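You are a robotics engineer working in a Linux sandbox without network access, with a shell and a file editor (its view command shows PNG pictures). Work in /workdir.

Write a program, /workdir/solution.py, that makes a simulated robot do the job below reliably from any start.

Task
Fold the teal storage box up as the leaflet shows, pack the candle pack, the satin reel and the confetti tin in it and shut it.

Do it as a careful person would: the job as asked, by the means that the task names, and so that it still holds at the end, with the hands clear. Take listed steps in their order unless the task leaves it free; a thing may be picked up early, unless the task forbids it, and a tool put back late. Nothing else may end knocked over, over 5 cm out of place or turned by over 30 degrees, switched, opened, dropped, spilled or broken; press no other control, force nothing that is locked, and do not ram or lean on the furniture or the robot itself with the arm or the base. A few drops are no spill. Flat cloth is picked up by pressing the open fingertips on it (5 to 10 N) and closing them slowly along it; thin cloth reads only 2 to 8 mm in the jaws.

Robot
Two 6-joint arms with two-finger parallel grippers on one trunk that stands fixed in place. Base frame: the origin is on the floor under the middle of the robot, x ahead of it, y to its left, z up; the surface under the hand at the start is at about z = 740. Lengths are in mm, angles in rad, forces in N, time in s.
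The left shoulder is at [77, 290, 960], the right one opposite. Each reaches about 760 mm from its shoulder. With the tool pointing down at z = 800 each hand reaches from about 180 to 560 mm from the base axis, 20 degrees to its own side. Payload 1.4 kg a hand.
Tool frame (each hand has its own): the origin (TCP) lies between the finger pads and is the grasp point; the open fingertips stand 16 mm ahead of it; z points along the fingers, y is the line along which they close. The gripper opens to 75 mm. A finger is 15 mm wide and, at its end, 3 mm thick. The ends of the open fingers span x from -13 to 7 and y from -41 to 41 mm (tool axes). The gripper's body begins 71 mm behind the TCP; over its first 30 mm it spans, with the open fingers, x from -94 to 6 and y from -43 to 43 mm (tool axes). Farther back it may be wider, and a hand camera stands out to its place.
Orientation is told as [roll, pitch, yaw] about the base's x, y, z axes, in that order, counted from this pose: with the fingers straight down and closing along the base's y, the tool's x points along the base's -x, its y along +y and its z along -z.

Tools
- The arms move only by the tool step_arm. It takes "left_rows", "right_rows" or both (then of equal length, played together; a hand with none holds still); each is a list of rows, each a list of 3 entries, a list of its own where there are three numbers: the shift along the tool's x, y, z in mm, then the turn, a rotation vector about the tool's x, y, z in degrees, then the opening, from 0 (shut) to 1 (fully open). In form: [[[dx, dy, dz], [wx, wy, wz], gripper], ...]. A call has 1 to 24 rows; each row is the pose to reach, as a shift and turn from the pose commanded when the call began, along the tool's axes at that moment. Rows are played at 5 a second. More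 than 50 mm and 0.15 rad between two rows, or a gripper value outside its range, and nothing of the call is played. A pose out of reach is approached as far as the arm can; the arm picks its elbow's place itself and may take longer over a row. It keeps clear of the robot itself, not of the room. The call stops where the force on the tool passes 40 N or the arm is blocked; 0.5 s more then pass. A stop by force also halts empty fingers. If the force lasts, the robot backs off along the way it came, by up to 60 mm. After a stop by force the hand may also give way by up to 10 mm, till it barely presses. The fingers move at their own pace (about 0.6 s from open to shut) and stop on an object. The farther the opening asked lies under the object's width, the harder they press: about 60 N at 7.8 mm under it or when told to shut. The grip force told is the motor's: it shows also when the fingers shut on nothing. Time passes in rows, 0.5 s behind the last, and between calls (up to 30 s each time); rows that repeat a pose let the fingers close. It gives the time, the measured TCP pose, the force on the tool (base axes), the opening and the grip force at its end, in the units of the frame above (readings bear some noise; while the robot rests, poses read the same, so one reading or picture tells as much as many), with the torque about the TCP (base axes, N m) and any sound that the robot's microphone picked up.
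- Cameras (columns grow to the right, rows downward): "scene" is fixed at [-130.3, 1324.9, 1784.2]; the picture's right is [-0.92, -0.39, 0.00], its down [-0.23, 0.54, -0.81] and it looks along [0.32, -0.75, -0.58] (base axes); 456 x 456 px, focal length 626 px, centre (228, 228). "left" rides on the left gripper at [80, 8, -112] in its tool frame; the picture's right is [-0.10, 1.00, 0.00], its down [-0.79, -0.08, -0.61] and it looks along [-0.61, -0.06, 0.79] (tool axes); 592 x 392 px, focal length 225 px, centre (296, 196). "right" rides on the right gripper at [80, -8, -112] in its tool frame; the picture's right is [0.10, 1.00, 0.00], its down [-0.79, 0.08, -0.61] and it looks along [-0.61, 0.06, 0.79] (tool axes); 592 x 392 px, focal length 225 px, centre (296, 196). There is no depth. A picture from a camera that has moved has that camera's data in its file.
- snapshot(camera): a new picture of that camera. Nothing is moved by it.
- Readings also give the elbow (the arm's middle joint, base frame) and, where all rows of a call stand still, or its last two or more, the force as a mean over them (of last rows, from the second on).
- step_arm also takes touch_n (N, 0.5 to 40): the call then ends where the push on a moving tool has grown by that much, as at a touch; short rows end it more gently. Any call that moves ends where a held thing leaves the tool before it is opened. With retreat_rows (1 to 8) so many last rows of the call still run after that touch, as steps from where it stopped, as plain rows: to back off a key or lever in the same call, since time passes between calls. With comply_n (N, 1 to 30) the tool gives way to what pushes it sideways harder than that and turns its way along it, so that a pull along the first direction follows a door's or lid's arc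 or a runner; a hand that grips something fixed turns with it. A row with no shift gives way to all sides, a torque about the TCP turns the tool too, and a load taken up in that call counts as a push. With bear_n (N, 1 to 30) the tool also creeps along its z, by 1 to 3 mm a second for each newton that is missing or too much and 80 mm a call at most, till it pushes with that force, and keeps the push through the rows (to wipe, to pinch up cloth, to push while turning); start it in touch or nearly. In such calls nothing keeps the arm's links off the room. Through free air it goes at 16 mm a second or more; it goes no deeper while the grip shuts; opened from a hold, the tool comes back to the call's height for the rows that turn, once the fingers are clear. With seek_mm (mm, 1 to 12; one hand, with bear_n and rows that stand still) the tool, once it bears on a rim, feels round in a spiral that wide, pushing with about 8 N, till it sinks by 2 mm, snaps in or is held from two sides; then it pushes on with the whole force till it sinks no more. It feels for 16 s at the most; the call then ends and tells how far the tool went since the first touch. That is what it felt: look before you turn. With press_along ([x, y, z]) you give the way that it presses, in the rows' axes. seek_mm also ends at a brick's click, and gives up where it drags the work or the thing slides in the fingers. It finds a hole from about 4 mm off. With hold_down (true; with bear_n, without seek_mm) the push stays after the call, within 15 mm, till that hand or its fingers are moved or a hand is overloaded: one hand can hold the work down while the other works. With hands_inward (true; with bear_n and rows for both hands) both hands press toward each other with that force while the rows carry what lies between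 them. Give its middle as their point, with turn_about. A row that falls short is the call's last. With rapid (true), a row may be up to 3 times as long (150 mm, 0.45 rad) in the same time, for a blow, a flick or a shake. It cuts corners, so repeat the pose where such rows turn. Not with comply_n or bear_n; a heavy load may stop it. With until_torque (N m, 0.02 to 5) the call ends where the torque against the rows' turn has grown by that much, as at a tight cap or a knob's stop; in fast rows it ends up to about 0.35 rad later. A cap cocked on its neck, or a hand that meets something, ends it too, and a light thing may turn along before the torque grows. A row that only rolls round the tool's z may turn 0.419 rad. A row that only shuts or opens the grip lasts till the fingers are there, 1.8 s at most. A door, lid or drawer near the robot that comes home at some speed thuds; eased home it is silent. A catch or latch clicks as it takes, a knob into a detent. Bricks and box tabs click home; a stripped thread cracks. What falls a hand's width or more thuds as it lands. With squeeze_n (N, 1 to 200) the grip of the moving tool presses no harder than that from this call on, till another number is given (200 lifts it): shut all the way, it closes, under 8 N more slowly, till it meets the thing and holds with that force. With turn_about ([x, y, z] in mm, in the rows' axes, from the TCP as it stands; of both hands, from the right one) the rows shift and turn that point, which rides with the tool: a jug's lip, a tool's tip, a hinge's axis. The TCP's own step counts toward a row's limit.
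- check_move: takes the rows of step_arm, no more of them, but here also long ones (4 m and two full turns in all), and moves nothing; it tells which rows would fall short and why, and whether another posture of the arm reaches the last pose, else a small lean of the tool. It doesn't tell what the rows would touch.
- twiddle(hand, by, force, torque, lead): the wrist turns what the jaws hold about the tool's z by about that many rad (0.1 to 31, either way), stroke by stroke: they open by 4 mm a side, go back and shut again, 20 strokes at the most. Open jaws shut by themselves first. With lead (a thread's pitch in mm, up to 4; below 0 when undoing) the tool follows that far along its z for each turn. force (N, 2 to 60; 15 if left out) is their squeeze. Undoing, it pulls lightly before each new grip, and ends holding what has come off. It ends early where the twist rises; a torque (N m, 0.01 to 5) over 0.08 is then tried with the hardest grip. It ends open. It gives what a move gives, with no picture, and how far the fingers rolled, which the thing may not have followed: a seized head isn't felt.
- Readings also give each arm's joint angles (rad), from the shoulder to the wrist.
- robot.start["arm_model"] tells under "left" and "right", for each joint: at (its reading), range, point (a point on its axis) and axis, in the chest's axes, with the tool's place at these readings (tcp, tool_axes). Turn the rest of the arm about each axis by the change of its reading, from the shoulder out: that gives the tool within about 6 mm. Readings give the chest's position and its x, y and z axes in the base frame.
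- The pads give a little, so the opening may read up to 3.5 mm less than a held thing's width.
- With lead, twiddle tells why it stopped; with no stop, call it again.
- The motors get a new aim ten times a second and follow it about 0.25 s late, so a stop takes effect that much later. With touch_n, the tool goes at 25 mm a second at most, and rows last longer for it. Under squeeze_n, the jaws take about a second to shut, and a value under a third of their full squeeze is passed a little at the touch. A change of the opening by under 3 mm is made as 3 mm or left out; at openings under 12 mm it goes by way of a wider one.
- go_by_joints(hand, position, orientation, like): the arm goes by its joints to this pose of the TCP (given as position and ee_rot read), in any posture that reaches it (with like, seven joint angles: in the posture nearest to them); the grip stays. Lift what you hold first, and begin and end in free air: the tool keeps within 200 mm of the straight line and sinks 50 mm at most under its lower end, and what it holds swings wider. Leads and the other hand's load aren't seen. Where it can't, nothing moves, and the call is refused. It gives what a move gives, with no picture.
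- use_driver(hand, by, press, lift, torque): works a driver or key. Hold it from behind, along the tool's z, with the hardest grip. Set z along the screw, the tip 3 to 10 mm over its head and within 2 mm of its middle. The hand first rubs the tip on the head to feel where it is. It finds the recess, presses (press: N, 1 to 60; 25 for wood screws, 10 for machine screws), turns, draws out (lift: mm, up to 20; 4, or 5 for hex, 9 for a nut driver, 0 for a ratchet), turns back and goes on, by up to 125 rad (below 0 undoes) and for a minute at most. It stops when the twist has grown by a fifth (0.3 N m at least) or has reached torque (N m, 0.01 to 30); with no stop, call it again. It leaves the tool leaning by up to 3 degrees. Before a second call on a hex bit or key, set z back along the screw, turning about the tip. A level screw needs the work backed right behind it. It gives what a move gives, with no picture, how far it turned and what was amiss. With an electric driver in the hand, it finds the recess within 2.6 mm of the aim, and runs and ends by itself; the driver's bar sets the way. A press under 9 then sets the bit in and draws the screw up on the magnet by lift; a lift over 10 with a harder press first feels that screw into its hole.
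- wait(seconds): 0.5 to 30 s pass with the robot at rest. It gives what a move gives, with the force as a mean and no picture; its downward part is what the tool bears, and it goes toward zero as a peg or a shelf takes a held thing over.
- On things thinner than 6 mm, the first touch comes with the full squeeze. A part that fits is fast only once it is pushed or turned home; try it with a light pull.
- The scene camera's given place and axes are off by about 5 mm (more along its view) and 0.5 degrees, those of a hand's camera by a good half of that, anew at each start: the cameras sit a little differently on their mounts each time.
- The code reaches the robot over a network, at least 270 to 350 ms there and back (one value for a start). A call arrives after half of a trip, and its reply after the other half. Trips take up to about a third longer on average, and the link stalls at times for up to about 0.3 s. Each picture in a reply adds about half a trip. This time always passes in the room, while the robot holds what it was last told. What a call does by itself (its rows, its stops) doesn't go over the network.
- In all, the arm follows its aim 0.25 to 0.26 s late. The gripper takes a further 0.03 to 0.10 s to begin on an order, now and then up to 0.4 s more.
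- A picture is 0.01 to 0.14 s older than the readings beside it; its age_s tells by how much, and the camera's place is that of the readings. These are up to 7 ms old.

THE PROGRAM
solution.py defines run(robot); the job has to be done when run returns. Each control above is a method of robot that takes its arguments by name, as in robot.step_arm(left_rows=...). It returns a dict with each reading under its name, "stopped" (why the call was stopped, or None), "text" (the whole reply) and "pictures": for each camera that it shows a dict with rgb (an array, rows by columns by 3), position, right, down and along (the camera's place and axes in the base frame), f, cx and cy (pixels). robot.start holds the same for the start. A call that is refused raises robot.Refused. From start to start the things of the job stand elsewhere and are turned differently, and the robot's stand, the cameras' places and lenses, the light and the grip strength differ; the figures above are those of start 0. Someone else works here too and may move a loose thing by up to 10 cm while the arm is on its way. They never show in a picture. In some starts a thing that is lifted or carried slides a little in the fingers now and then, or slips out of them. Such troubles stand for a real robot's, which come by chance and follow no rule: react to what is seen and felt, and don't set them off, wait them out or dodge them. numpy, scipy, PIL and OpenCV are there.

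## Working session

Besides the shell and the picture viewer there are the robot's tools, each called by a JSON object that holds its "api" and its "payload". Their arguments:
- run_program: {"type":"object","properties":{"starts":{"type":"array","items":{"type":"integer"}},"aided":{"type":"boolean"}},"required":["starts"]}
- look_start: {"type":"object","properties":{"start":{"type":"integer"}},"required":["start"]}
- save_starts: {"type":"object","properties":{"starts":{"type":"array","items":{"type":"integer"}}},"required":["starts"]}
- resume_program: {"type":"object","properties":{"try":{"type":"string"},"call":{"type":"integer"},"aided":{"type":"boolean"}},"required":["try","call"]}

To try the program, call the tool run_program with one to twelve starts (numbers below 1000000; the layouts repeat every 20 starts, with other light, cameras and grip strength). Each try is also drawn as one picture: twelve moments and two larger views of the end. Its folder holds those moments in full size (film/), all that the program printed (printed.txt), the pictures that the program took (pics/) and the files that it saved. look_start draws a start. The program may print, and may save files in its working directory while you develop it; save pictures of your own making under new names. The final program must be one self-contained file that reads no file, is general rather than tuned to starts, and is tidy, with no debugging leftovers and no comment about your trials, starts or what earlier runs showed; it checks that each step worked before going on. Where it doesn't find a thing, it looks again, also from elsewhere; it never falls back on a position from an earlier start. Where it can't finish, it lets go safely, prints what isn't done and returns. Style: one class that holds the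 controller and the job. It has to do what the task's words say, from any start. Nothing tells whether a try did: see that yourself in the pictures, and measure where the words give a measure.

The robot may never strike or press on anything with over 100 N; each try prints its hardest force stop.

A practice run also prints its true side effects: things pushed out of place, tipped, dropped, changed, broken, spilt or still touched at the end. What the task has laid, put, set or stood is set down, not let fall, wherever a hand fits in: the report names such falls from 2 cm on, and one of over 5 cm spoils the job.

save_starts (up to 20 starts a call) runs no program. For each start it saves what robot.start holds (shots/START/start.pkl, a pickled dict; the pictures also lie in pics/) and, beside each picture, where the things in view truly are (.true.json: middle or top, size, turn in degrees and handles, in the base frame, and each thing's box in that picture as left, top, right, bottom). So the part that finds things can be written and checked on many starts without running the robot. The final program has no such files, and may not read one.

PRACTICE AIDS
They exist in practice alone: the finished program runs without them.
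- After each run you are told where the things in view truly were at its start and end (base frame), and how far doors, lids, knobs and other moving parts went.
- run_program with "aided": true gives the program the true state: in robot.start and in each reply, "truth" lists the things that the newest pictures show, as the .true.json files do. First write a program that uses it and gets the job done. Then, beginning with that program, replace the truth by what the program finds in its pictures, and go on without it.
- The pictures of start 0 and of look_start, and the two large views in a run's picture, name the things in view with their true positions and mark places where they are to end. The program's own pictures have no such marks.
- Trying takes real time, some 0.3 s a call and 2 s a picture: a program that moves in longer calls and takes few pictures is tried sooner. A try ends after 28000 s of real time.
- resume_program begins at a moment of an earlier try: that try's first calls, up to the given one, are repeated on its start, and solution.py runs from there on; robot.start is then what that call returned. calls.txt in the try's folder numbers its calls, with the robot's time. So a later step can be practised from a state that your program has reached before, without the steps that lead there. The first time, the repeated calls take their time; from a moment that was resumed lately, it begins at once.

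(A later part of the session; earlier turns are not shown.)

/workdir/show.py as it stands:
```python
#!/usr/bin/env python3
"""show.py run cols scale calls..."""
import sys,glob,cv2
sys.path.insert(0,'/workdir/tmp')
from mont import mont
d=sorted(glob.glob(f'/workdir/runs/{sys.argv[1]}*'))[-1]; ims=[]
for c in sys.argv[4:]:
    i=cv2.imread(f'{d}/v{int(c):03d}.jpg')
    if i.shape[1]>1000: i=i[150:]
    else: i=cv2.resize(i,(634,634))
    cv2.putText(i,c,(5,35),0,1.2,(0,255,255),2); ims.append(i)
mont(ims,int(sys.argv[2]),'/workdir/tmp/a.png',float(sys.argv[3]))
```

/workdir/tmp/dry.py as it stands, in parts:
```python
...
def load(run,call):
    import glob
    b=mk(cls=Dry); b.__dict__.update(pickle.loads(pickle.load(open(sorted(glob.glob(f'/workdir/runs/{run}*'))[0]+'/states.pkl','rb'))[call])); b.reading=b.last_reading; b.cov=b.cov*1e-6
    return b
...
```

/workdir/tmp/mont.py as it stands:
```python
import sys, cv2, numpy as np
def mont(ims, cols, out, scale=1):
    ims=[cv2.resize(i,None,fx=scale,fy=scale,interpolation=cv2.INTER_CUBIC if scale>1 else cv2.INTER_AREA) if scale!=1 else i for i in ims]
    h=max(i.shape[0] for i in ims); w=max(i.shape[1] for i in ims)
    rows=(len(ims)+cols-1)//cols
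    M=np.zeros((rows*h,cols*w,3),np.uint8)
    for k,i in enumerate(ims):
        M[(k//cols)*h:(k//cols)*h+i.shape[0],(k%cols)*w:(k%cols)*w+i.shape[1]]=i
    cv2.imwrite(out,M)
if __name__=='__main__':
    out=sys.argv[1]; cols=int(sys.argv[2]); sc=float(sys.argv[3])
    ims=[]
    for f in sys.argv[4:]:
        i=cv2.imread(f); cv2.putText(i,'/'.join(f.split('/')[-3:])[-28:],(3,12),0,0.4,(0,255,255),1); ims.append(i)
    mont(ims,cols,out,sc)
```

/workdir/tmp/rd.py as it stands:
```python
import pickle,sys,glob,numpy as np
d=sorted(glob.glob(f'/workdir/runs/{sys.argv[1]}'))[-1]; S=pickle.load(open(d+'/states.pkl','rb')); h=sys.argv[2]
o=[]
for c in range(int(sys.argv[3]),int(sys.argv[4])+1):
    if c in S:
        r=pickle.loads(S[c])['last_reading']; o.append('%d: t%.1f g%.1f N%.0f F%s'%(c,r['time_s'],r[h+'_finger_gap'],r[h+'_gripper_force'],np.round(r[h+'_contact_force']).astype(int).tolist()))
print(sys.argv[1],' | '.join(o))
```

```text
truly, parts that move: teal storage box front wall turns from 90 (shut) to 0 (open) degrees: 0 at the start, 0 to 123.3 on the way, 89.2 at the end; teal storage box right front ear turns from 90 (shut) to 0 (open) degrees: -0 at the start, -0 to 156.9 on the way, 89.5 at the end; teal storage box right outer wall turns from 90 (shut) to 0 (open) degrees: -0 at the start, -0 to 90.4 on the way, 89.6 at the end; teal storage box right wall top turns from 90 (shut) to 0 (open) degrees: 0 at the start, 0 to 98.8 on the way, 80.8 at the end; teal storage box left front ear turns from 90 (shut) to 0 (open) degrees: -0 at the start, -0.2 to 161.9 on the way, 89.5 at the end; teal storage box back wall turns from 90 (shut) to 0 (open) degrees: -0 at the start, -0 to 91.3 on the way, 91.2 at the end; teal storage box right inner wall turns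 from 90 (shut) to 0 (open) degrees: 0 at the start, 0 to 108.2 on the way, 98.5 at the end; teal storage box right back ear turns from 90 (shut) to 0 (open) degrees: 0 at the start, -5.3 to 138.9 on the way, 89.5 at the end
The box is folded, packed and shut.

start 13: the program ran to its end; ended at 624 s after 336 calls; force stops 0; side effects: none; picture: runs/092_start13/film.png
truly, at the start (base frame, mm): teal storage box middle [412.0, 136.0, 741.0], turned -72.0 degrees; candle pack middle [531.0, -195.0, 753.0], turned -83.0 degrees; teal storage box inside top [415.0, 137.0, 743.0], turned -72.0 degrees; satin reel middle [436.0, -202.0, 754.0], turned -96.0 degrees; confetti tin middle [357.0, -207.0, 754.0], turned -76.0 degrees; parts tray middle [451.0, -201.0, 745.0], turned -86.0 degrees; teal storage box front wall middle [329.0, 109.0, 741.0], turned to 0.0 degrees (shut 90.0, open 0.0); teal storage box left front ear middle [295.0, 219.0, 741.0], turned to -0.0 degrees (shut 90.0, open 0.0); teal storage box right inner wall middle [470.0, -46.0, 741.0], turned to 0.0 degrees (shut 90.0, open 0.0); teal storage box right front ear middle [365.0, 0.0, 741.0], turned to -0.0 degrees (shut 90.0, open 0.0); teal storage box left outer wall middle [374.0, 254.0, 741.0], turned to -0.0 degrees (shut 90.0, open 0.0); teal storage box right wall top middle [460.0, -15.0, 741.0], turned to 0.0 degrees (shut 90.0, open 0.0); teal storage box left wall top middle [363.0, 286.0, 741.0], turned to 0.0 degrees (shut 90.0, open 0.0); teal storage box right outer wall middle [449.0, 17.0, 741.0], turned to -0.0 degrees (shut 90.0, open 0.0); teal storage box left inner wall middle [353.0, 318.0, 741.0], turned to 0.0 degrees (shut 90.0, open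 0.0); teal storage box back wall middle [495.0, 162.0, 741.0], turned to -0.0 degrees (shut 90.0, open 0.0)
truly, at the end (base frame, mm): parts tray middle [452.0, -201.0, 745.0], turned -86.0 degrees; teal storage box left wall top middle [400.0, 138.0, 803.0], turned to 79.9 degrees (shut 90.0, open 0.0); teal storage box left outer wall middle [400.0, 141.0, 772.0], turned to 89.6 degrees (shut 90.0, open 0.0); teal storage box left inner wall middle [400.0, 134.0, 774.0], turned to 99.3 degrees (shut 90.0, open 0.0); teal storage box right wall top middle [403.0, -43.0, 803.0], turned to 79.8 degrees (shut 90.0, open 0.0); teal storage box right outer wall middle [403.0, -46.0, 772.0], turned to 89.6 degrees (shut 90.0, open 0.0); teal storage box right inner wall middle [403.0, -39.0, 774.0], turned to 99.4 degrees (shut 90.0, open 0.0); teal storage box lid middle [402.0, 48.0, 800.0], turned to 91.3 degrees (shut 90.0, open 0.0); teal storage box front wall middle [345.0, 47.0, 772.0], turned to 89.2 degrees (shut 90.0, open 0.0); dusting rag middle [779.0, -235.0, 752.0], its own corners [[701.0, -207.0, 745.0], [701.0, -272.0, 741.0], [839.0, -344.0, 741.0], [894.0, -219.0, 742.0]], 32% lying open; window rag middle [747.0, 475.0, 755.0], its own corners [[767.0, 506.0, 742.0], [808.0, 405.0, 775.0], [713.0, 375.0, 774.0], [669.0, 549.0, 744.0]], 37% lying open
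truly, parts that move: teal storage box front wall turns from 90 (shut) to 0 (open) degrees: 0 at the start, 0 to 122.5 on the way, 89.2 at the end; teal storage box left front ear turns from 90 (shut) to 0 (open) degrees: -0 at the start, -0.4 to 160.3 on the way, 89.5 at the end; teal storage box right inner wall turns from 90 (shut) to 0 (open) degrees: 0 at the start, -0.1 to 111.1 on the way, 99.4 at the end; teal storage box right front ear turns from 90 (shut) to 0 (open) degrees: -0 at the start, -0 to 160.3 on the way, 89.5 at the end; teal storage box left outer wall turns from 90 (shut) to 0 (open) degrees: -0 at the start, -0 to 90.6 on the way, 89.6 at the end; teal storage box right wall top turns from 90 (shut) to 0 (open) degrees: 0 at the start, -0.1 to 98.7 on the way, 79.8 at the end; teal storage box left wall top turns from 90 (shut) to 0 (open) degrees: 0 at the start, 0 to 98 on the way, 79.9 at the end; teal storage box right outer wall turns from 90 (shut) to 0 (open) degrees: -0 at the start, -0.7 to 90.4 on the way, 89.6 at the end
Trying to shut the lid: the lid is not down

start 14: the program ran to its end; ended at 574 s after 315 calls; force stops 0; side effects: none; picture: runs/092_start14/film.png
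truly, at the start (base frame, mm): teal storage box middle [407.0, 164.0, 741.0], turned -68.0 degrees; candle pack middle [526.0, -172.0, 753.0], turned -87.0 degrees; teal storage box inside top [411.0, 165.0, 743.0], turned -68.0 degrees; satin reel middle [431.0, -172.0, 754.0], turned -100.0 degrees; confetti tin middle [351.0, -172.0, 754.0], turned -80.0 degrees; teal storage box front wall middle [327.0, 131.0, 741.0], turned to 0.0 degrees (shut 90.0, open 0.0); teal storage box left front ear middle [285.0, 238.0, 741.0], turned to -0.0 degrees (shut 90.0, open 0.0); teal storage box right front ear middle [371.0, 25.0, 741.0], turned to -0.0 degrees (shut 90.0, open 0.0); teal storage box left outer wall middle [361.0, 279.0, 741.0], turned to -0.0 degrees (shut 90.0, open 0.0); teal storage box right outer wall middle [454.0, 49.0, 741.0], turned to -0.0 degrees (shut 90.0, open 0.0); teal storage box left wall top middle [348.0, 310.0, 741.0], turned to 0.0 degrees (shut 90.0, open 0.0); teal storage box right wall top middle [467.0, 17.0, 741.0], turned to 0.0 degrees (shut 90.0, open 0.0); teal storage box back wall middle [488.0, 196.0, 741.0], turned to -0.0 degrees (shut 90.0, open 0.0); teal storage box left inner wall middle [336.0, 341.0, 741.0], turned to 0.0 degrees (shut 90.0, open 0.0); teal storage box right inner wall middle [479.0, -14.0, 741.0], turned to 0.0 degrees (shut 90.0, open 0.0); teal storage box left back ear middle [444.0, 302.0, 741.0], turned to 0.0 degrees (shut 90.0, open 0.0)
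truly, at the end (base frame, mm): teal storage box middle [400.0, 49.0, 741.0], turned -90.0 degrees; parts tray middle [446.0, -172.0, 745.0], turned -90.0 degrees; teal storage box left wall top middle [400.0, 140.0, 803.0], turned to 79.6 degrees (shut 90.0, open 0.0); teal storage box left outer wall middle [400.0, 143.0, 772.0], turned to 89.6 degrees (shut 90.0, open 0.0); teal storage box left inner wall middle [400.0, 136.0, 774.0], turned to 99.6 degrees (shut 90.0, open 0.0); teal storage box right wall top middle [401.0, -41.0, 803.0], turned to 79.9 degrees (shut 90.0, open 0.0); teal storage box right outer wall middle [401.0, -44.0, 772.0], turned to 89.6 degrees (shut 90.0, open 0.0); teal storage box right inner wall middle [401.0, -37.0, 774.0], turned to 99.3 degrees (shut 90.0, open 0.0); teal storage box lid middle [401.0, 49.0, 800.0], turned to 91.2 degrees (shut 90.0, open 0.0); teal storage box front wall middle [343.0, 49.0, 772.0], turned to 89.2 degrees (shut 90.0, open 0.0); dusting rag middle [779.0, -235.0, 752.0], its own corners [[701.0, -207.0, 745.0], [701.0, -272.0, 741.0], [839.0, -344.0, 741.0], [894.0, -219.0, 742.0]], 32% lying open; window rag middle [747.0, 475.0, 755.0], its own corners [[767.0, 506.0, 742.0], [808.0, 405.0, 775.0], [713.0, 375.0, 774.0], [669.0, 549.0, 744.0]], 37% lying open
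truly, parts that move: teal storage box front wall turns from 90 (shut) to 0 (open) degrees: 0 at the start, 0 to 123.2 on the way, 89.2 at the end; teal storage box left front ear turns from 90 (shut) to 0 (open) degrees: -0 at the start, -0.4 to 157.1 on the way, 89.5 at the end; teal storage box right front ear turns from 90 (shut) to 0 (open) degrees: -0 at the start, -0 to 159.3 on the way, 89.5 at the end; teal storage box left outer wall turns from 90 (shut) to 0 (open) degrees: -0 at the start, -0.8 to 90.5 on the way, 89.6 at the end; teal storage box right outer wall turns from 90 (shut) to 0 (open) degrees: -0 at the start, -0.8 to 90.4 on the way, 89.6 at the end; teal storage box left wall top turns from 90 (shut) to 0 (open) degrees: 0 at the start, 0 to 98.5 on the way, 79.6 at the end; teal storage box right wall top turns from 90 (shut) to 0 (open) degrees: 0 at the start, 0 to 98.9 on the way, 79.9 at the end; teal storage box back wall turns from 90 (shut) to 0 (open) degrees: -0 at the start, -0 to 91.3 on the way, 91.2 at the end
The box is folded, packed and shut.

start 15: the program ran to its end; ended at 599 s after 331 calls; force stops 0; side effects: none; picture: runs/092_start15/film.png
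truly, at the start (base frame, mm): teal storage box middle [385.0, 165.0, 741.0], turned -100.0 degrees; candle pack middle [539.0, -180.0, 753.0], turned -85.0 degrees; teal storage box inside top [389.0, 165.0, 743.0], turned -100.0 degrees; satin reel middle [444.0, -184.0, 754.0], turned -98.0 degrees; confetti tin middle [364.0, -187.0, 754.0], turned -78.0 degrees; teal storage box front wall middle [299.0, 180.0, 741.0], turned to 0.0 degrees (shut 90.0, open 0.0); teal storage box back wall middle [471.0, 151.0, 741.0], turned to -0.0 degrees (shut 90.0, open 0.0); teal storage box right outer wall middle [364.0, 43.0, 741.0], turned to -0.0 degrees (shut 90.0, open 0.0); teal storage box left outer wall middle [406.0, 288.0, 741.0], turned to -0.0 degrees (shut 90.0, open 0.0); teal storage box right front ear middle [281.0, 67.0, 741.0], turned to -0.0 degrees (shut 90.0, open 0.0); teal storage box left front ear middle [320.0, 293.0, 741.0], turned to -0.0 degrees (shut 90.0, open 0.0); teal storage box right back ear middle [450.0, 38.0, 741.0], turned to 0.0 degrees (shut 90.0, open 0.0); teal storage box right wall top middle [358.0, 10.0, 741.0], turned to 0.0 degrees (shut 90.0, open 0.0); teal storage box left back ear middle [489.0, 264.0, 741.0], turned to 0.0 degrees (shut 90.0, open 0.0); teal storage box left wall top middle [412.0, 321.0, 741.0], turned to 0.0 degrees (shut 90.0, open 0.0); teal storage box right inner wall middle [352.0, -23.0, 741.0], turned to 0.0 degrees (shut 90.0, open 0.0)
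truly, at the end (base frame, mm): parts tray middle [459.0, -183.0, 745.0], turned -88.0 degrees; teal storage box left wall top middle [395.0, 136.0, 803.0], turned to 80.2 degrees (shut 90.0, open 0.0); teal storage box left outer wall middle [394.0, 139.0, 772.0], turned to 89.6 degrees (shut 90.0, open 0.0); teal storage box left inner wall middle [395.0, 132.0, 774.0], turned to 99.0 degrees (shut 90.0, open 0.0); teal storage box right wall top middle [399.0, -44.0, 803.0], turned to 80.0 degrees (shut 90.0, open 0.0); teal storage box right outer wall middle [399.0, -48.0, 772.0], turned to 89.6 degrees (shut 90.0, open 0.0); teal storage box right inner wall middle [399.0, -41.0, 774.0], turned to 99.2 degrees (shut 90.0, open 0.0); teal storage box lid middle [397.0, 46.0, 800.0], turned to 91.2 degrees (shut 90.0, open 0.0); teal storage box front wall middle [340.0, 45.0, 772.0], turned to 89.2 degrees (shut 90.0, open 0.0); dusting rag middle [779.0, -235.0, 752.0], its own corners [[701.0, -207.0, 745.0], [701.0, -272.0, 741.0], [839.0, -344.0, 741.0], [894.0, -219.0, 742.0]], 32% lying open
truly, parts that move: teal storage box front wall turns from 90 (shut) to 0 (open) degrees: 0 at the start, 0 to 123.8 on the way, 89.2 at the end; teal storage box back wall turns from 90 (shut) to 0 (open) degrees: -0 at the start, -0.1 to 91.3 on the way, 91.2 at the end; teal storage box right outer wall turns from 90 (shut) to 0 (open) degrees: -0 at the start, -0.5 to 90.5 on the way, 89.6 at the end; teal storage box left outer wall turns from 90 (shut) to 0 (open) degrees: -0 at the start, -0 to 90.5 on the way, 89.6 at the end; teal storage box right front ear turns from 90 (shut) to 0 (open) degrees: -0 at the start, -0 to 157.5 on the way, 89.5 at the end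; teal storage box left front ear turns from 90 (shut) to 0 (open) degrees: -0 at the start, -0.5 to 157.2 on the way, 89.5 at the end; teal storage box right back ear turns from 90 (shut) to 0 (open) degrees: 0 at the start, -3.3 to 154.8 on the way, 89.5 at the end; teal storage box right wall top turns from 90 (shut) to 0 (open) degrees: 0 at the start, -0.1 to 98.7 on the way, 80 at the end
The box is folded, packed and shut.

start 16: the program ran to its end; ended at 408 s after 263 calls; force stops 0; side effects: box right front ear is still touched; picture: runs/092_start16/film.png
truly, at the start (base frame, mm): teal storage box middle [405.0, 121.0, 741.0], turned -109.0 degrees; candle pack middle [537.0, -197.0, 753.0], turned -89.0 degrees; teal storage box inside top [409.0, 120.0, 743.0], turned -109.0 degrees; satin reel middle [442.0, -194.0, 754.0], turned -102.0 degrees; confetti tin middle [362.0, -192.0, 754.0], turned -82.0 degrees; teal storage box front wall middle [323.0, 149.0, 741.0], turned to 0.0 degrees (shut 90.0, open 0.0); teal storage box right front ear middle [287.0, 39.0, 741.0], turned to -0.0 degrees (shut 90.0, open 0.0); teal storage box left front ear middle [360.0, 257.0, 741.0], turned to -0.0 degrees (shut 90.0, open 0.0); teal storage box right outer wall middle [365.0, 3.0, 741.0], turned to -0.0 degrees (shut 90.0, open 0.0); parts tray middle [457.0, -195.0, 745.0], turned -92.0 degrees; teal storage box right wall top middle [355.0, -29.0, 741.0], turned to 0.0 degrees (shut 90.0, open 0.0); teal storage box left outer wall middle [444.0, 239.0, 741.0], turned to -0.0 degrees (shut 90.0, open 0.0); teal storage box right inner wall middle [344.0, -60.0, 741.0], turned to 0.0 degrees (shut 90.0, open 0.0);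 teal storage box back wall middle [488.0, 93.0, 741.0], turned to -0.0 degrees (shut 90.0, open 0.0); teal storage box left wall top middle [455.0, 271.0, 741.0], turned to 0.0 degrees (shut 90.0, open 0.0); teal storage box right back ear middle [450.0, -15.0, 741.0], turned to 0.0 degrees (shut 90.0, open 0.0)
truly, at the end (base frame, mm): teal storage box middle [385.0, 159.0, 741.0], turned -89.0 degrees; candle pack middle [537.0, -197.0, 753.0], turned -89.0 degrees; teal storage box inside top [389.0, 159.0, 743.0], turned -89.0 degrees; satin reel middle [442.0, -194.0, 754.0], turned -102.0 degrees; confetti tin middle [362.0, -192.0, 754.0], turned -81.0 degrees; teal storage box right front ear middle [354.0, 70.0, 771.0], turned to 93.0 degrees (shut 90.0, open 0.0); teal storage box right outer wall middle [387.0, 35.0, 742.0], turned to 0.1 degrees (shut 90.0, open 0.0); teal storage box right back ear middle [433.0, 53.0, 775.0], turned to 48.5 degrees (shut 90.0, open 0.0); teal storage box right wall top middle [388.0, 1.0, 742.0], turned to 0.8 degrees (shut 90.0, open 0.0); teal storage box front wall middle [328.0, 158.0, 772.0], turned to 89.2 degrees (shut 90.0, open 0.0); teal storage box right inner wall middle [388.0, -32.0, 742.0], turned to 0.4 degrees (shut 90.0, open 0.0); teal storage box back wall middle [450.0, 160.0, 771.0], turned to 73.7 degrees (shut 90.0, open 0.0); teal storage box right lid wing middle [477.0, 56.0, 853.0], turned to -1.1 degrees (shut 90.0, open 0.0); teal storage box left front ear middle [326.0, 273.0, 771.0], turned to -0.3 degrees (shut 90.0, open 0.0); teal storage box left inner wall middle [382.0, 350.0, 743.0], turned to 0.9 degrees (shut 90.0, open 0.0); teal storage box left wall top middle [382.0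, 317.0, 742.0], turned to 0.9 degrees (shut 90.0, open 0.0)
truly, parts that move: teal storage box front wall turns from 90 (shut) to 0 (open) degrees: 0 at the start, 0 to 123.3 on the way, 89.2 at the end; teal storage box right front ear turns from 90 (shut) to 0 (open) degrees: -0 at the start, -0 to 157.8 on the way, 93 at the end; teal storage box left front ear turns from 90 (shut) to 0 (open) degrees: -0 at the start, -0.3 to 0.4 on the way, -0.3 at the end; teal storage box right outer wall turns from 90 (shut) to 0 (open) degrees: -0 at the start, -0 to 0.5 on the way, 0.1 at the end; teal storage box right wall top turns from 90 (shut) to 0 (open) degrees: 0 at the start, -0.1 to 1.1 on the way, 0.8 at the end; teal storage box left outer wall turns from 90 (shut) to 0 (open) degrees: -0 at the start, -0 to 2.5 on the way, -0 at the end; teal storage box right inner wall turns from 90 (shut) to 0 (open) degrees: 0 at the start, -0.1 to 0.6 on the way, 0.4 at the end; teal storage box back wall turns from 90 (shut) to 0 (open) degrees: -0 at the start, -0.1 to 87 on the way, 73.7 at the end
Trying to fold the left ears in: the back wall does not follow its ear

start 17: the program ran to its end; ended at 650 s after 341 calls; force stops 1, the hardest at 40 N; side effects: none; picture: runs/092_start17/film.png
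truly, at the start (base frame, mm): teal storage box middle [379.0, 145.0, 741.0], turned -70.0 degrees; candle pack middle [541.0, -190.0, 753.0], turned -76.0 degrees; teal storage box inside top [382.0, 146.0, 743.0], turned -70.0 degrees; satin reel middle [448.0, -209.0, 754.0], turned -89.0 degrees; confetti tin middle [369.0, -225.0, 754.0], turned -69.0 degrees; teal storage box front wall middle [297.0, 115.0, 741.0], turned to 0.0 degrees (shut 90.0, open 0.0); teal storage box right front ear middle [338.0, 8.0, 741.0], turned to -0.0 degrees (shut 90.0, open 0.0); parts tray middle [463.0, -206.0, 745.0], turned -79.0 degrees; teal storage box left front ear middle [259.0, 223.0, 741.0], turned to -0.0 degrees (shut 90.0, open 0.0); teal storage box right outer wall middle [421.0, 28.0, 741.0], turned to -0.0 degrees (shut 90.0, open 0.0); teal storage box left outer wall middle [336.0, 261.0, 741.0], turned to -0.0 degrees (shut 90.0, open 0.0); teal storage box back wall middle [461.0, 175.0, 741.0], turned to -0.0 degrees (shut 90.0, open 0.0); teal storage box right wall top middle [433.0, -4.0, 741.0], turned to 0.0 degrees (shut 90.0, open 0.0); teal storage box right inner wall middle [444.0, -35.0, 741.0], turned to 0.0 degrees (shut 90.0, open 0.0); teal storage box left wall top middle [325.0, 293.0, 741.0], turned to 0.0 degrees (shut 90.0, open 0.0); teal storage box right back ear middle [499.0, 66.0, 741.0], turned to 0.0 degrees (shut 90.0, open 0.0)
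truly, at the end (base frame, mm): parts tray middle [463.0, -206.0, 745.0], turned -79.0 degrees; teal storage box left wall top middle [401.0, 140.0, 803.0], turned to 80.2 degrees (shut 90.0, open 0.0); teal storage box left outer wall middle [401.0, 143.0, 772.0], turned to 89.6 degrees (shut 90.0, open 0.0); teal storage box left inner wall middle [401.0, 136.0, 774.0], turned to 99.0 degrees (shut 90.0, open 0.0); teal storage box right wall top middle [404.0, -40.0, 803.0], turned to 79.9 degrees (shut 90.0, open 0.0); teal storage box right outer wall middle [404.0, -44.0, 772.0], turned to 89.6 degrees (shut 90.0, open 0.0); teal storage box right inner wall middle [404.0, -36.0, 774.0], turned to 99.4 degrees (shut 90.0, open 0.0); teal storage box lid middle [403.0, 50.0, 800.0], turned to 91.3 degrees (shut 90.0, open 0.0); teal storage box front wall middle [345.0, 49.0, 772.0], turned to 89.2 degrees (shut 90.0, open 0.0); dusting rag middle [779.0, -235.0, 752.0], its own corners [[701.0, -207.0, 745.0], [701.0, -272.0, 741.0], [839.0, -344.0, 741.0], [894.0, -219.0, 742.0]], 32% lying open; window rag middle [747.0, 475.0, 755.0], its own corners [[767.0, 506.0, 742.0], [808.0, 405.0, 775.0], [713.0, 375.0, 774.0], [669.0, 549.0, 744.0]], 37% lying open
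truly, parts that move: teal storage box front wall turns from 90 (shut) to 0 (open) degrees: 0 at the start, 0 to 124.4 on the way, 89.2 at the end; teal storage box right front ear turns from 90 (shut) to 0 (open) degrees: -0 at the start, -0 to 159.6 on the way, 89.5 at the end; teal storage box left front ear turns from 90 (shut) to 0 (open) degrees: -0 at the start, -0.3 to 156.8 on the way, 89.5 at the end; teal storage box right outer wall turns from 90 (shut) to 0 (open) degrees: -0 at the start, -1.4 to 90.4 on the way, 89.6 at the end; teal storage box left outer wall turns from 90 (shut) to 0 (open) degrees: -0 at the start, -0 to 90.5 on the way, 89.6 at the end; teal storage box back wall turns from 90 (shut) to 0 (open) degrees: -0 at the start, -0 to 91.3 on the way, 91.1 at the end; teal storage box right wall top turns from 90 (shut) to 0 (open) degrees: 0 at the start, -0.1 to 98.7 on the way, 79.9 at the end; teal storage box right inner wall turns from 90 (shut) to 0 (open) degrees: 0 at the start, -0.1 to 110.2 on the way, 99.4 at the end
Trying to raise the front wall: a move fell short: stopped in row 2 (left hand): the force on the tool passed its limit at 40 N (the readings are from after the stop); the commanded pose is now the measured one
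The box is folded, packed and shut.

start 18: the program ran to its end; ended at 572 s after 316 calls; force stops 0; side effects: none; picture: runs/092_start18/film.png
truly, at the start (base frame, mm): teal storage box middle [392.0, 162.0, 741.0], turned -82.0 degrees; candle pack middle [533.0, -152.0, 753.0], turned -63.0 degrees; teal storage box inside top [396.0, 162.0, 743.0], turned -82.0 degrees; satin reel middle [446.0, -191.0, 754.0], turned -76.0 degrees; confetti tin middle [373.0, -224.0, 754.0], turned -56.0 degrees; teal storage box front wall middle [306.0, 150.0, 741.0], turned to 0.0 degrees (shut 90.0, open 0.0); teal storage box right front ear middle [322.0, 36.0, 741.0], turned to -0.0 degrees (shut 90.0, open 0.0); teal storage box left front ear middle [292.0, 264.0, 741.0], turned to -0.0 degrees (shut 90.0, open 0.0); teal storage box right inner wall middle [418.0, -28.0, 741.0], turned to 0.0 degrees (shut 90.0, open 0.0); teal storage box right outer wall middle [409.0, 39.0, 741.0], turned to -0.0 degrees (shut 90.0, open 0.0); parts tray middle [460.0, -185.0, 745.0], turned -66.0 degrees; teal storage box left outer wall middle [376.0, 284.0, 741.0], turned to -0.0 degrees (shut 90.0, open 0.0); teal storage box right wall top middle [413.0, 5.0, 741.0], turned to 0.0 degrees (shut 90.0, open 0.0); teal storage box back wall middle [478.0, 173.0, 741.0], turned to -0.0 degrees (shut 90.0, open 0.0); teal storage box left wall top middle [371.0, 318.0, 741.0], turned to 0.0 degrees (shut 90.0, open 0.0); teal storage box right back ear middle [492.0, 59.0, 741.0], turned to 0.0 degrees (shut 90.0, open 0.0)
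truly, at the end (base frame, mm): parts tray middle [460.0, -185.0, 745.0], turned -66.0 degrees; teal storage box left wall top middle [406.0, 142.0, 803.0], turned to 79.5 degrees (shut 90.0, open 0.0); teal storage box left outer wall middle [406.0, 146.0, 772.0], turned to 89.6 degrees (shut 90.0, open 0.0); teal storage box left inner wall middle [406.0, 139.0, 774.0], turned to 99.7 degrees (shut 90.0, open 0.0); teal storage box right wall top middle [412.0, -38.0, 803.0], turned to 80.0 degrees (shut 90.0, open 0.0); teal storage box right outer wall middle [412.0, -41.0, 772.0], turned to 89.6 degrees (shut 90.0, open 0.0); teal storage box right inner wall middle [412.0, -34.0, 774.0], turned to 99.2 degrees (shut 90.0, open 0.0); teal storage box lid middle [409.0, 52.0, 800.0], turned to 91.2 degrees (shut 90.0, open 0.0); teal storage box front wall middle [352.0, 50.0, 772.0], turned to 89.2 degrees (shut 90.0, open 0.0); dusting rag middle [779.0, -235.0, 752.0], its own corners [[701.0, -207.0, 745.0], [701.0, -272.0, 741.0], [839.0, -344.0, 741.0], [894.0, -219.0, 742.0]], 32% lying open; window rag middle [747.0, 475.0, 755.0], its own corners [[767.0, 506.0, 742.0], [808.0, 405.0, 775.0], [713.0, 375.0, 774.0], [669.0, 549.0, 744.0]], 37% lying open
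truly, parts that move: teal storage box front wall turns from 90 (shut) to 0 (open) degrees: 0 at the start, 0 to 123.5 on the way, 89.2 at the end; teal storage box right front ear turns from 90 (shut) to 0 (open) degrees: -0 at the start, -0 to 158.4 on the way, 89.5 at the end; teal storage box left front ear turns from 90 (shut) to 0 (open) degrees: -0 at the start, -0.3 to 159.8 on the way, 89.5 at the end; teal storage box right inner wall turns from 90 (shut) to 0 (open) degrees: 0 at the start, 0 to 110.6 on the way, 99.2 at the end; teal storage box right outer wall turns from 90 (shut) to 0 (open) degrees: -0 at the start, -0.5 to 90.4 on the way, 89.6 at the end; teal storage box left outer wall turns from 90 (shut) to 0 (open) degrees: -0 at the start, -0 to 90.5 on the way, 89.6 at the end; teal storage box right wall top turns from 90 (shut) to 0 (open) degrees: 0 at the start, 0 to 98.6 on the way, 80 at the end; teal storage box back wall turns from 90 (shut) to 0 (open) degrees: -0 at the start, -0 to 91.3 on the way, 91.2 at the end
The box is folded, packed and shut.

start 19: the program ran to its end; ended at 623 s after 339 calls; force stops 0; side effects: none; picture: runs/092_start19/film.png
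truly, at the start (base frame, mm): teal storage box middle [409.0, 139.0, 741.0], turned -101.0 degrees; candle pack middle [527.0, -174.0, 753.0], turned -89.0 degrees; teal storage box inside top [413.0, 138.0, 743.0], turned -101.0 degrees; satin reel middle [432.0, -172.0, 754.0], turned -102.0 degrees; confetti tin middle [353.0, -170.0, 754.0], turned -82.0 degrees; teal storage box right front ear middle [303.0, 42.0, 741.0], turned to -0.0 degrees (shut 90.0, open 0.0); teal storage box front wall middle [324.0, 155.0, 741.0], turned to 0.0 degrees (shut 90.0, open 0.0); teal storage box right outer wall middle [386.0, 17.0, 741.0], turned to -0.0 degrees (shut 90.0, open 0.0); teal storage box right wall top middle [380.0, -16.0, 741.0], turned to 0.0 degrees (shut 90.0, open 0.0); teal storage box right inner wall middle [373.0, -49.0, 741.0], turned to 0.0 degrees (shut 90.0, open 0.0); teal storage box right back ear middle [472.0, 10.0, 741.0], turned to 0.0 degrees (shut 90.0, open 0.0); teal storage box left front ear middle [346.0, 268.0, 741.0], turned to -0.0 degrees (shut 90.0, open 0.0); teal storage box back wall middle [495.0, 123.0, 741.0], turned to -0.0 degrees (shut 90.0, open 0.0); teal storage box left outer wall middle [432.0, 261.0, 741.0], turned to -0.0 degrees (shut 90.0, open 0.0); teal storage box left wall top middle [438.0, 294.0, 741.0], turned to 0.0 degrees (shut 90.0, open 0.0); teal storage box left back ear middle [515.0, 236.0, 741.0], turned to 0.0 degrees (shut 90.0, open 0.0)
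truly, at the end (base frame, mm): parts tray middle [447.0, -172.0, 745.0], turned -92.0 degrees; teal storage box left wall top middle [408.0, 137.0, 803.0], turned to 79.7 degrees (shut 90.0, open 0.0); teal storage box left outer wall middle [408.0, 140.0, 772.0], turned to 89.6 degrees (shut 90.0, open 0.0); teal storage box left inner wall middle [408.0, 133.0, 774.0], turned to 99.5 degrees (shut 90.0, open 0.0); teal storage box right wall top middle [411.0, -43.0, 803.0], turned to 80.4 degrees (shut 90.0, open 0.0); teal storage box right outer wall middle [411.0, -47.0, 772.0], turned to 89.6 degrees (shut 90.0, open 0.0); teal storage box right inner wall middle [411.0, -40.0, 774.0], turned to 98.8 degrees (shut 90.0, open 0.0); teal storage box lid middle [410.0, 47.0, 800.0], turned to 91.2 degrees (shut 90.0, open 0.0); teal storage box front wall middle [352.0, 46.0, 772.0], turned to 89.2 degrees (shut 90.0, open 0.0); dusting rag middle [779.0, -235.0, 752.0], its own corners [[701.0, -207.0, 745.0], [701.0, -272.0, 741.0], [839.0, -344.0, 741.0], [894.0, -219.0, 742.0]], 32% lying open; window rag middle [747.0, 475.0, 755.0], its own corners [[767.0, 506.0, 742.0], [808.0, 405.0, 775.0], [713.0, 375.0, 774.0], [669.0, 549.0, 744.0]], 37% lying open
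truly, parts that move: teal storage box right front ear turns from 90 (shut) to 0 (open) degrees: -0 at the start, -0 to 159 on the way, 89.5 at the end; teal storage box front wall turns from 90 (shut) to 0 (open) degrees: 0 at the start, 0 to 123.4 on the way, 89.2 at the end; teal storage box right outer wall turns from 90 (shut) to 0 (open) degrees: -0 at the start, -0.4 to 90.4 on the way, 89.6 at the end; teal storage box right wall top turns from 90 (shut) to 0 (open) degrees: 0 at the start, -0.1 to 98.7 on the way, 80.4 at the end; teal storage box right inner wall turns from 90 (shut) to 0 (open) degrees: 0 at the start, -0.1 to 109.6 on the way, 98.8 at the end; teal storage box right back ear turns from 90 (shut) to 0 (open) degrees: 0 at the start, -3.3 to 142.3 on the way, 89.5 at the end; teal storage box left front ear turns from 90 (shut) to 0 (open) degrees: -0 at the start, -0.4 to 158.3 on the way, 89.5 at the end; teal storage box back wall turns from 90 (shut) to 0 (open) degrees: -0 at the start, -0.1 to 92.4 on the way, 91.2 at the end
The box is folded, packed and shut.
```

```bash
cd /workdir; ./S 0
```

```text
092_start10: [0][12][60][90][107][162][184][213][220][245][265][289][316][325][336] shut the lid
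[345] FINISHED
[345] end 636.4 cpu 33
092_start11: [0][12][49][79][96][134][156][185][192] pack the confetti tin
[49] pinch_front LOOK l165/199 r316/428 m2 MOVED 9 box 397,148 y-60 (-4-4+1 y-0) F=67(T69)
[210] stow_good LOOK l66/159 r169/257 m6 MOVED 84 box 403,173 y-95 (-4-3-0 y-0)
[210] FAIL the box has shifted ['stow_good', 'look']
[235] stow_good LOOK l101/189 m9 MOVED 30 box 423,196 y-93 (-3-2-0 y-1)
[235] FAIL the box has shifted ['stow_good', 'look']
[235] end 430.1 cpu 24
092_start12: [0][12][40][70][87][138][160][189][196][219][242][267][294][303][314] shut the lid
[223] pick_good LOOK r55/63 m8 MOVED 9 box 401,91 y-96 (-7+3-0 y+7)
[323] FINISHED
[323] end 588.6 cpu 28
092_start13: [0][12][41][71][88][126][148][177][184][217][238][263][290][299][310] shut the lid
[319] FAIL the lid is not down ['press_lid']
[336] FAIL the lid is not down ['press_lid']
[336] end 622.5 cpu 32
092_start14: [0][12][41][71][88][128][150][179][186][208][233][259][286][295][306] shut the lid
[315] FINISHED
[315] end 572.6 cpu 27
092_start15: [0][12][50][80][97][138][160][189][196][221][247][275][302][311][322] shut the lid
[331] FINISHED
[331] end 597.8 cpu 29
092_start16: [0][12][48][78][95] fold the left ears in
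[48] pinch_front LOOK l149/200 r349/505 m2 MOVED 8 box 417,118 y-109 (+1-1+1 y-0) F=68
[196] FAIL the back wall does not follow its ear ['fold_left_ears', 'hold_ears']
[263] FAIL the right ears are not both held ['fold_left_ears', 'hold_ears']
[263] end 406.6 cpu 27
092_start17: [0][12][72][102][119][159][180][209][216][240][262][285][312][321][332] shut the lid
[16] !! ['stopped in row 2 (left hand): the force on the tool passed its limit at 40 N (the readings are from after the ']
[16] FAIL a move fell short: stopped in row 2 (left hand): the force on the tool passed its limit at 40 N (the readings are from after the stop); the commanded pose is now the measured one ['raise_fro
[244] pick_good LOOK r54/65 m9 MOVED 12 box 407,97 y-96 (-13-2-0 y+6)
[341] FINISHED
[341] end 649.1 cpu 35
092_start18: [0][12][41][71][88][128][150][179][186][209][234][260][287][296][307] shut the lid
[41] pinch_front LOOK l178/217 r300/438 m3 MOVED 8 box 397,161 y-84 (+6+1+1 y-0) F=68
[316] FINISHED
[316] end 570.6 cpu 29
092_start19: [0][12][50][80][97][150][172][201][208][231][257][283][310][319][330] shut the lid
[50] pinch_front LOOK l152/184 r359/514 m2 MOVED 5 box 410,141 y-100 (+6-1+1 y-1) F=68
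[261] pick_good LOOK r14/14 m2 MOVED 2 box 393,86 y-88 (+5+2-0 y-1)
[339] FINISHED
[339] end 622.2 cpu 32
```

```bash
cd /workdir; sed -n '/STEP set the box/,$p' runs/092_start11/log.txt | sed -E 's/ [LR](be|fe|i|o|t)=[0-9]+(\(T[0-9]+\))?//g' | cut -c1-210 | head -32; python3 tmp/rd.py 092_start11 right 200 208; ./show.py 092_start11 2 0.55 194 196 205 209
```

```text
[185] STEP set the box ready
[186]   present_box r 239,-55,105 off -1,-1,-1 g30.9
[187]   reshape l -21,-3,23 off -2,2,1 g8.8
[188]   let_go l -90,-34,73 off -0,1,-1 g29.8
[189]   present_box l -148,-33,104 off 1,2,0 g29.8
[190]   home l -240,-27,133 off 0,1,-2 g75.0
[192] present_box LOOK l71/145 r262/320 m4  box 394,90 y-90 (-5-1-0 y+0)
[192] STEP pack the confetti tin
[193]   find_good r 265,-49,125 off -0,-1,-0 g75.0
[194] find_good LOOK r158/258 m5  box 393,90 y-90 (-4-1-0 y+0)
[194] SPOT confetti tin [212.8 -19.8  90.1] |T candle [259.  153.   13.4] y-91 t0 satin  [253.   58.   14.4] y-104 t0 confet [210.  -21.   14.4] y-79 t0
[195]   pick_good r 211,-28,68 off -2,-0,2 g75.0
[196] pick_good LOOK r121/173 m3  box 393,91 y-90 (-4-2-0 y+0)
[196] SPOT confetti tin [212.5 -18.9 113.5] |T candle [259.  153.   13.4] y-91 t0 satin  [253.   58.   14.4] y-104 t0 confet [210.  -21.   14.4] y-79 t0
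[197]   pick_good r 213,-15,40 off 0,-0,1 g75.0
[198] SPOT confetti tin [212.7 -15.2 114.3] |T candle [259.  153.   13.4] y-91 t0 satin  [253.   58.   14.4] y-104 t0 confet [210.  -21.   14.4] y-79 t0
[199]   pick_good r 214,-18,10 off 1,-3,-1 g75.0
[203]   pick_good r 212,-15,10 off -1,-0,-1 g50.0
[204] jaws r 212,-15,10 off -1,-0,-1 g50.0
[205]   pick_good r 219,-24,34 off 6,-9,-7 g49.6
[206] stow_good LOOK l74/141 m3  box 393,90 y-90 (-4-1-0 y+0)
[207]   stow_good r 147,-28,82 off 7,-8,-9 g49.6
[208]   stow_good r 37,-23,81 off 10,-3,-8 g49.6
[210] stow_good LOOK l66/159 r169/257 m6 MOVED 84 box 403,173 y-95 (-4-3-0 y-0)
[210] FAIL the box has shifted ['stow_good', 'look']
[211]   let_go l -164,-50,163 off 0,2,-1 g75.0
[212]   withdraw l -200,-49,160 off -0,1,-2 g75.0
[213]   home l -227,-56,135 off 0,0,-0 g75.0
[214]   let_go r 121,-44,99 off -1,-0,-3 g74.6
[215]   withdraw r 199,-44,100 off -1,-0,1 g74.6
[216]   home r 285,-12,130 off -0,-3,0 g74.6
[218] attempt LOOK l71/149 r102/241 m10  box 403,174 y-95 (-4-3-0 y-0)
092_start11 200: t370.0 g75.0 N0 F[-2, -2, 3] | 201: t371.0 g75.0 N0 F[-1, -1, 2] | 202: t372.0 g75.0 N0 F[-1, 0, 1] | 203: t378.9 g50.0 N20 F[-3, -2, 1] | 204: t380.1 g50.0 N21 F[-2, -1, 2] | 205: t381.8 g49.6 N22 F[0, 1, -4] | 206: t381.8 g49.6 N22 F[0, 1, -4] | 207: t384.6 g49.6 N22 F[-2, -4, -2] | 208: t386.9 g49.6 N22 F[-1, -7, -1][ WARN:0@0.026] global loadsave.cpp:275 findDecoder imread_('/workdir/runs/092_start11/v205.jpg'): can't open/read file: check file path/integrity
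Traceback (most recent call last):
  File "/workdir/./show.py", line 9, in <module>
    if i.shape[1]>1000: i=i[150:]
       ^^^^^^^
AttributeError: 'NoneType' object has no attribute 'shape'
```

View /workdir/tmp/a.png

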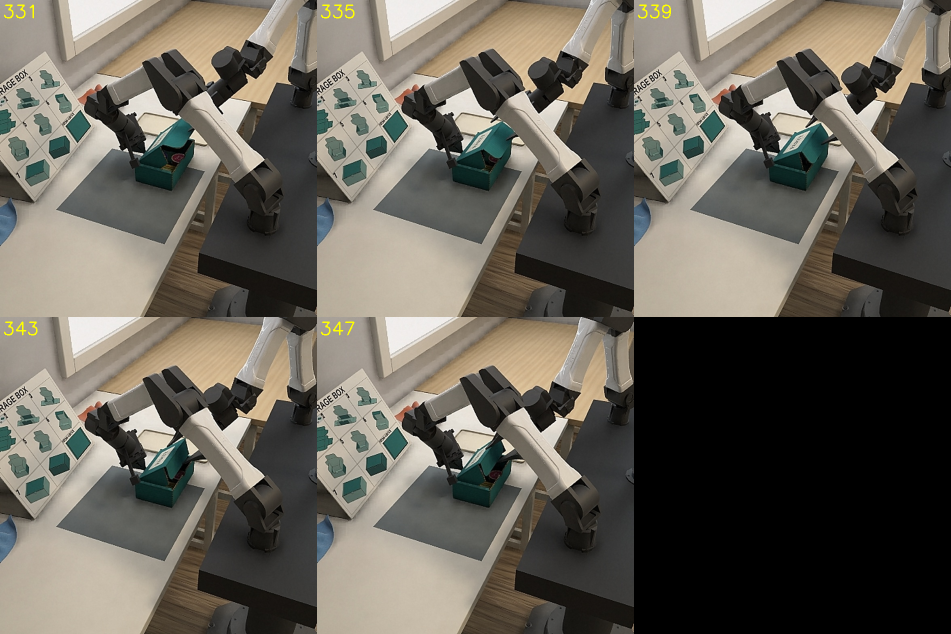

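```bash
cd /workdir; ./show.py 092_start11 2 0.5 194 196 206 209; grep -h "SPOT confetti" runs/092_*/log.txt runs/084_*/log.txt | cut -c1-200 | awk 'NR%3==1' | sed 's/candle.*confet/ /'; python3 - <<'EOF'
import pickle,glob
for d in sorted(glob.glob('/workdir/runs/092_*')+glob.glob('/workdir/runs/084_*')+glob.glob('/workdir/runs/081_*')):
    last={}; out=[]
    for v in pickle.load(open(d+'/views.pkl','rb')):
        for t in v['truth']:
            if t['name'] in('confetti tin','satin reel','candle pack','parts tray'):
                c=t['centre']; n=t['name']
                if n in last and c[1]<-60 and max(abs(c[0]-last[n][1][0]),abs(c[1]-last[n][1][1]))>3: out.append((n[:5],last[n][0],v['call'],[round(a-b) for a,b in zip(c,last[n][1])]))
                last[n]=(v['call'],c)
    if out: print(d[14:],out)
EOF
```

```text
[222] SPOT confetti tin [265.9 -47.3  89.7] |T   [263.8 -43.4  14.4] y-88 t0
[194] SPOT confetti tin [212.8 -19.8  90.1] |T   [210.  -21.   14.4] y-79 t0
[220] SPOT confetti tin [132.2 -33.3 106.2] |T   [131.3 -32.7  14.4] y-81 t0
[198] SPOT confetti tin [319.3 -30.2  89. ] |T   [316.5 -30.5  14.4] y-69 t0
[186] SPOT confetti tin [299.1 -34.2  89.4] |T   [297.6 -31.8  14.4] y-76 t0
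[195] SPOT confetti tin [321.2 -12.4  79.5] |T   [319.2 -11.4  14.4] y-78 t0
[190] SPOT confetti tin [263.7 -40.3 124.7] |T   [262.  -41.   14.4] y-80 t0
[200] SPOT confetti tin [275.6 -18.8  67. ] |T   [274.  -21.   14.4] y-78 t0
[220] SPOT confetti tin [322.2 -24.6  89.9] |T   [320.  -25.   14.4] y-69 t0
[190] SPOT confetti tin [321.6 -28.1 112.4] |T   [319.  -26.   14.4] y-56 t0
[212] SPOT confetti tin [254.8 -53.7 113.1] |T   [253.  -53.   14.4] y-78 t0
[191] SPOT confetti tin [276.4 -42.4 101.2] |T   [274.3 -44.8  14.4] y-68 t0
[215] SPOT confetti tin [293.5 -29.4  78.4] |T   [291.  -28.   14.4] y-72 t0
[222] SPOT confetti tin [251.3 -24.6  68.5] |T   [249.  -24.   14.4] y-78 t0
[192] SPOT confetti tin [302.1 -13.1  95. ] |T   [298.8 -15.2  14.4] y-78 t0
[253] SPOT confetti tin [300.8 -24.5  90.6] |T   [297.5 -24.8  14.4] y-70 t0
[194] SPOT confetti tin [302.1 -45.6  90.1] |T   [300.  -45.   14.4] y-77 t0
081_start1 [('confe', 51, 53, [5, 13, 0]), ('confe', 53, 56, [-2, 25, 0]), ('satin', 180, 185, [-26, 16, 0]), ('satin', 185, 191, [-4, -6, 0]), ('candl', 233, 239, [-3, -4, 25])]
081_start5 [('confe', 64, 66, [2, 16, 0]), ('confe', 66, 69, [-5, 22, 0])]
084_start4 [('confe', 64, 66, [2, 6, 8]), ('confe', 66, 69, [-1, -6, -8])]
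084_start5 [('confe', 82, 84, [-1, 10, 0]), ('candl', 272, 279, [-4, -3, 23])]
084_start6 [('confe', 190, 192, [23, -20, 0])]
084_start9 [('candl', 241, 247, [-4, -2, 24])]
092_start10 [('candl', 274, 280, [-3, -5, 25])]
092_start11 [('confe', 59, 61, [4, 9, 0]), ('confe', 61, 64, [-3, 29, 0]), ('candl', 198, 206, [-6, 1, 7]), ('satin', 198, 206, [-6, -4, 14]), ('confe', 198, 206, [-9, -7, 23]), ('parts', 198, 206, [-7, -3, 13])]
092_start13 [('confe', 188, 193, [20, -22, 0]), ('candl', 247, 254, [-8, -2, 22])]
092_start14 [('candl', 242, 250, [-4, -1, 27])]
092_start15 [('candl', 258, 266, [-4, -1, 23])]
092_start17 [('satin', 248, 253, [-1, -4, 27]), ('candl', 270, 276, [-4, -3, 24])]
092_start18 [('satin', 211, 213, [-62, -31, 0]), ('candl', 243, 251, [-4, -1, 22])]
092_start19 [('confe', 62, 65, [-7, 4, 0])]
```

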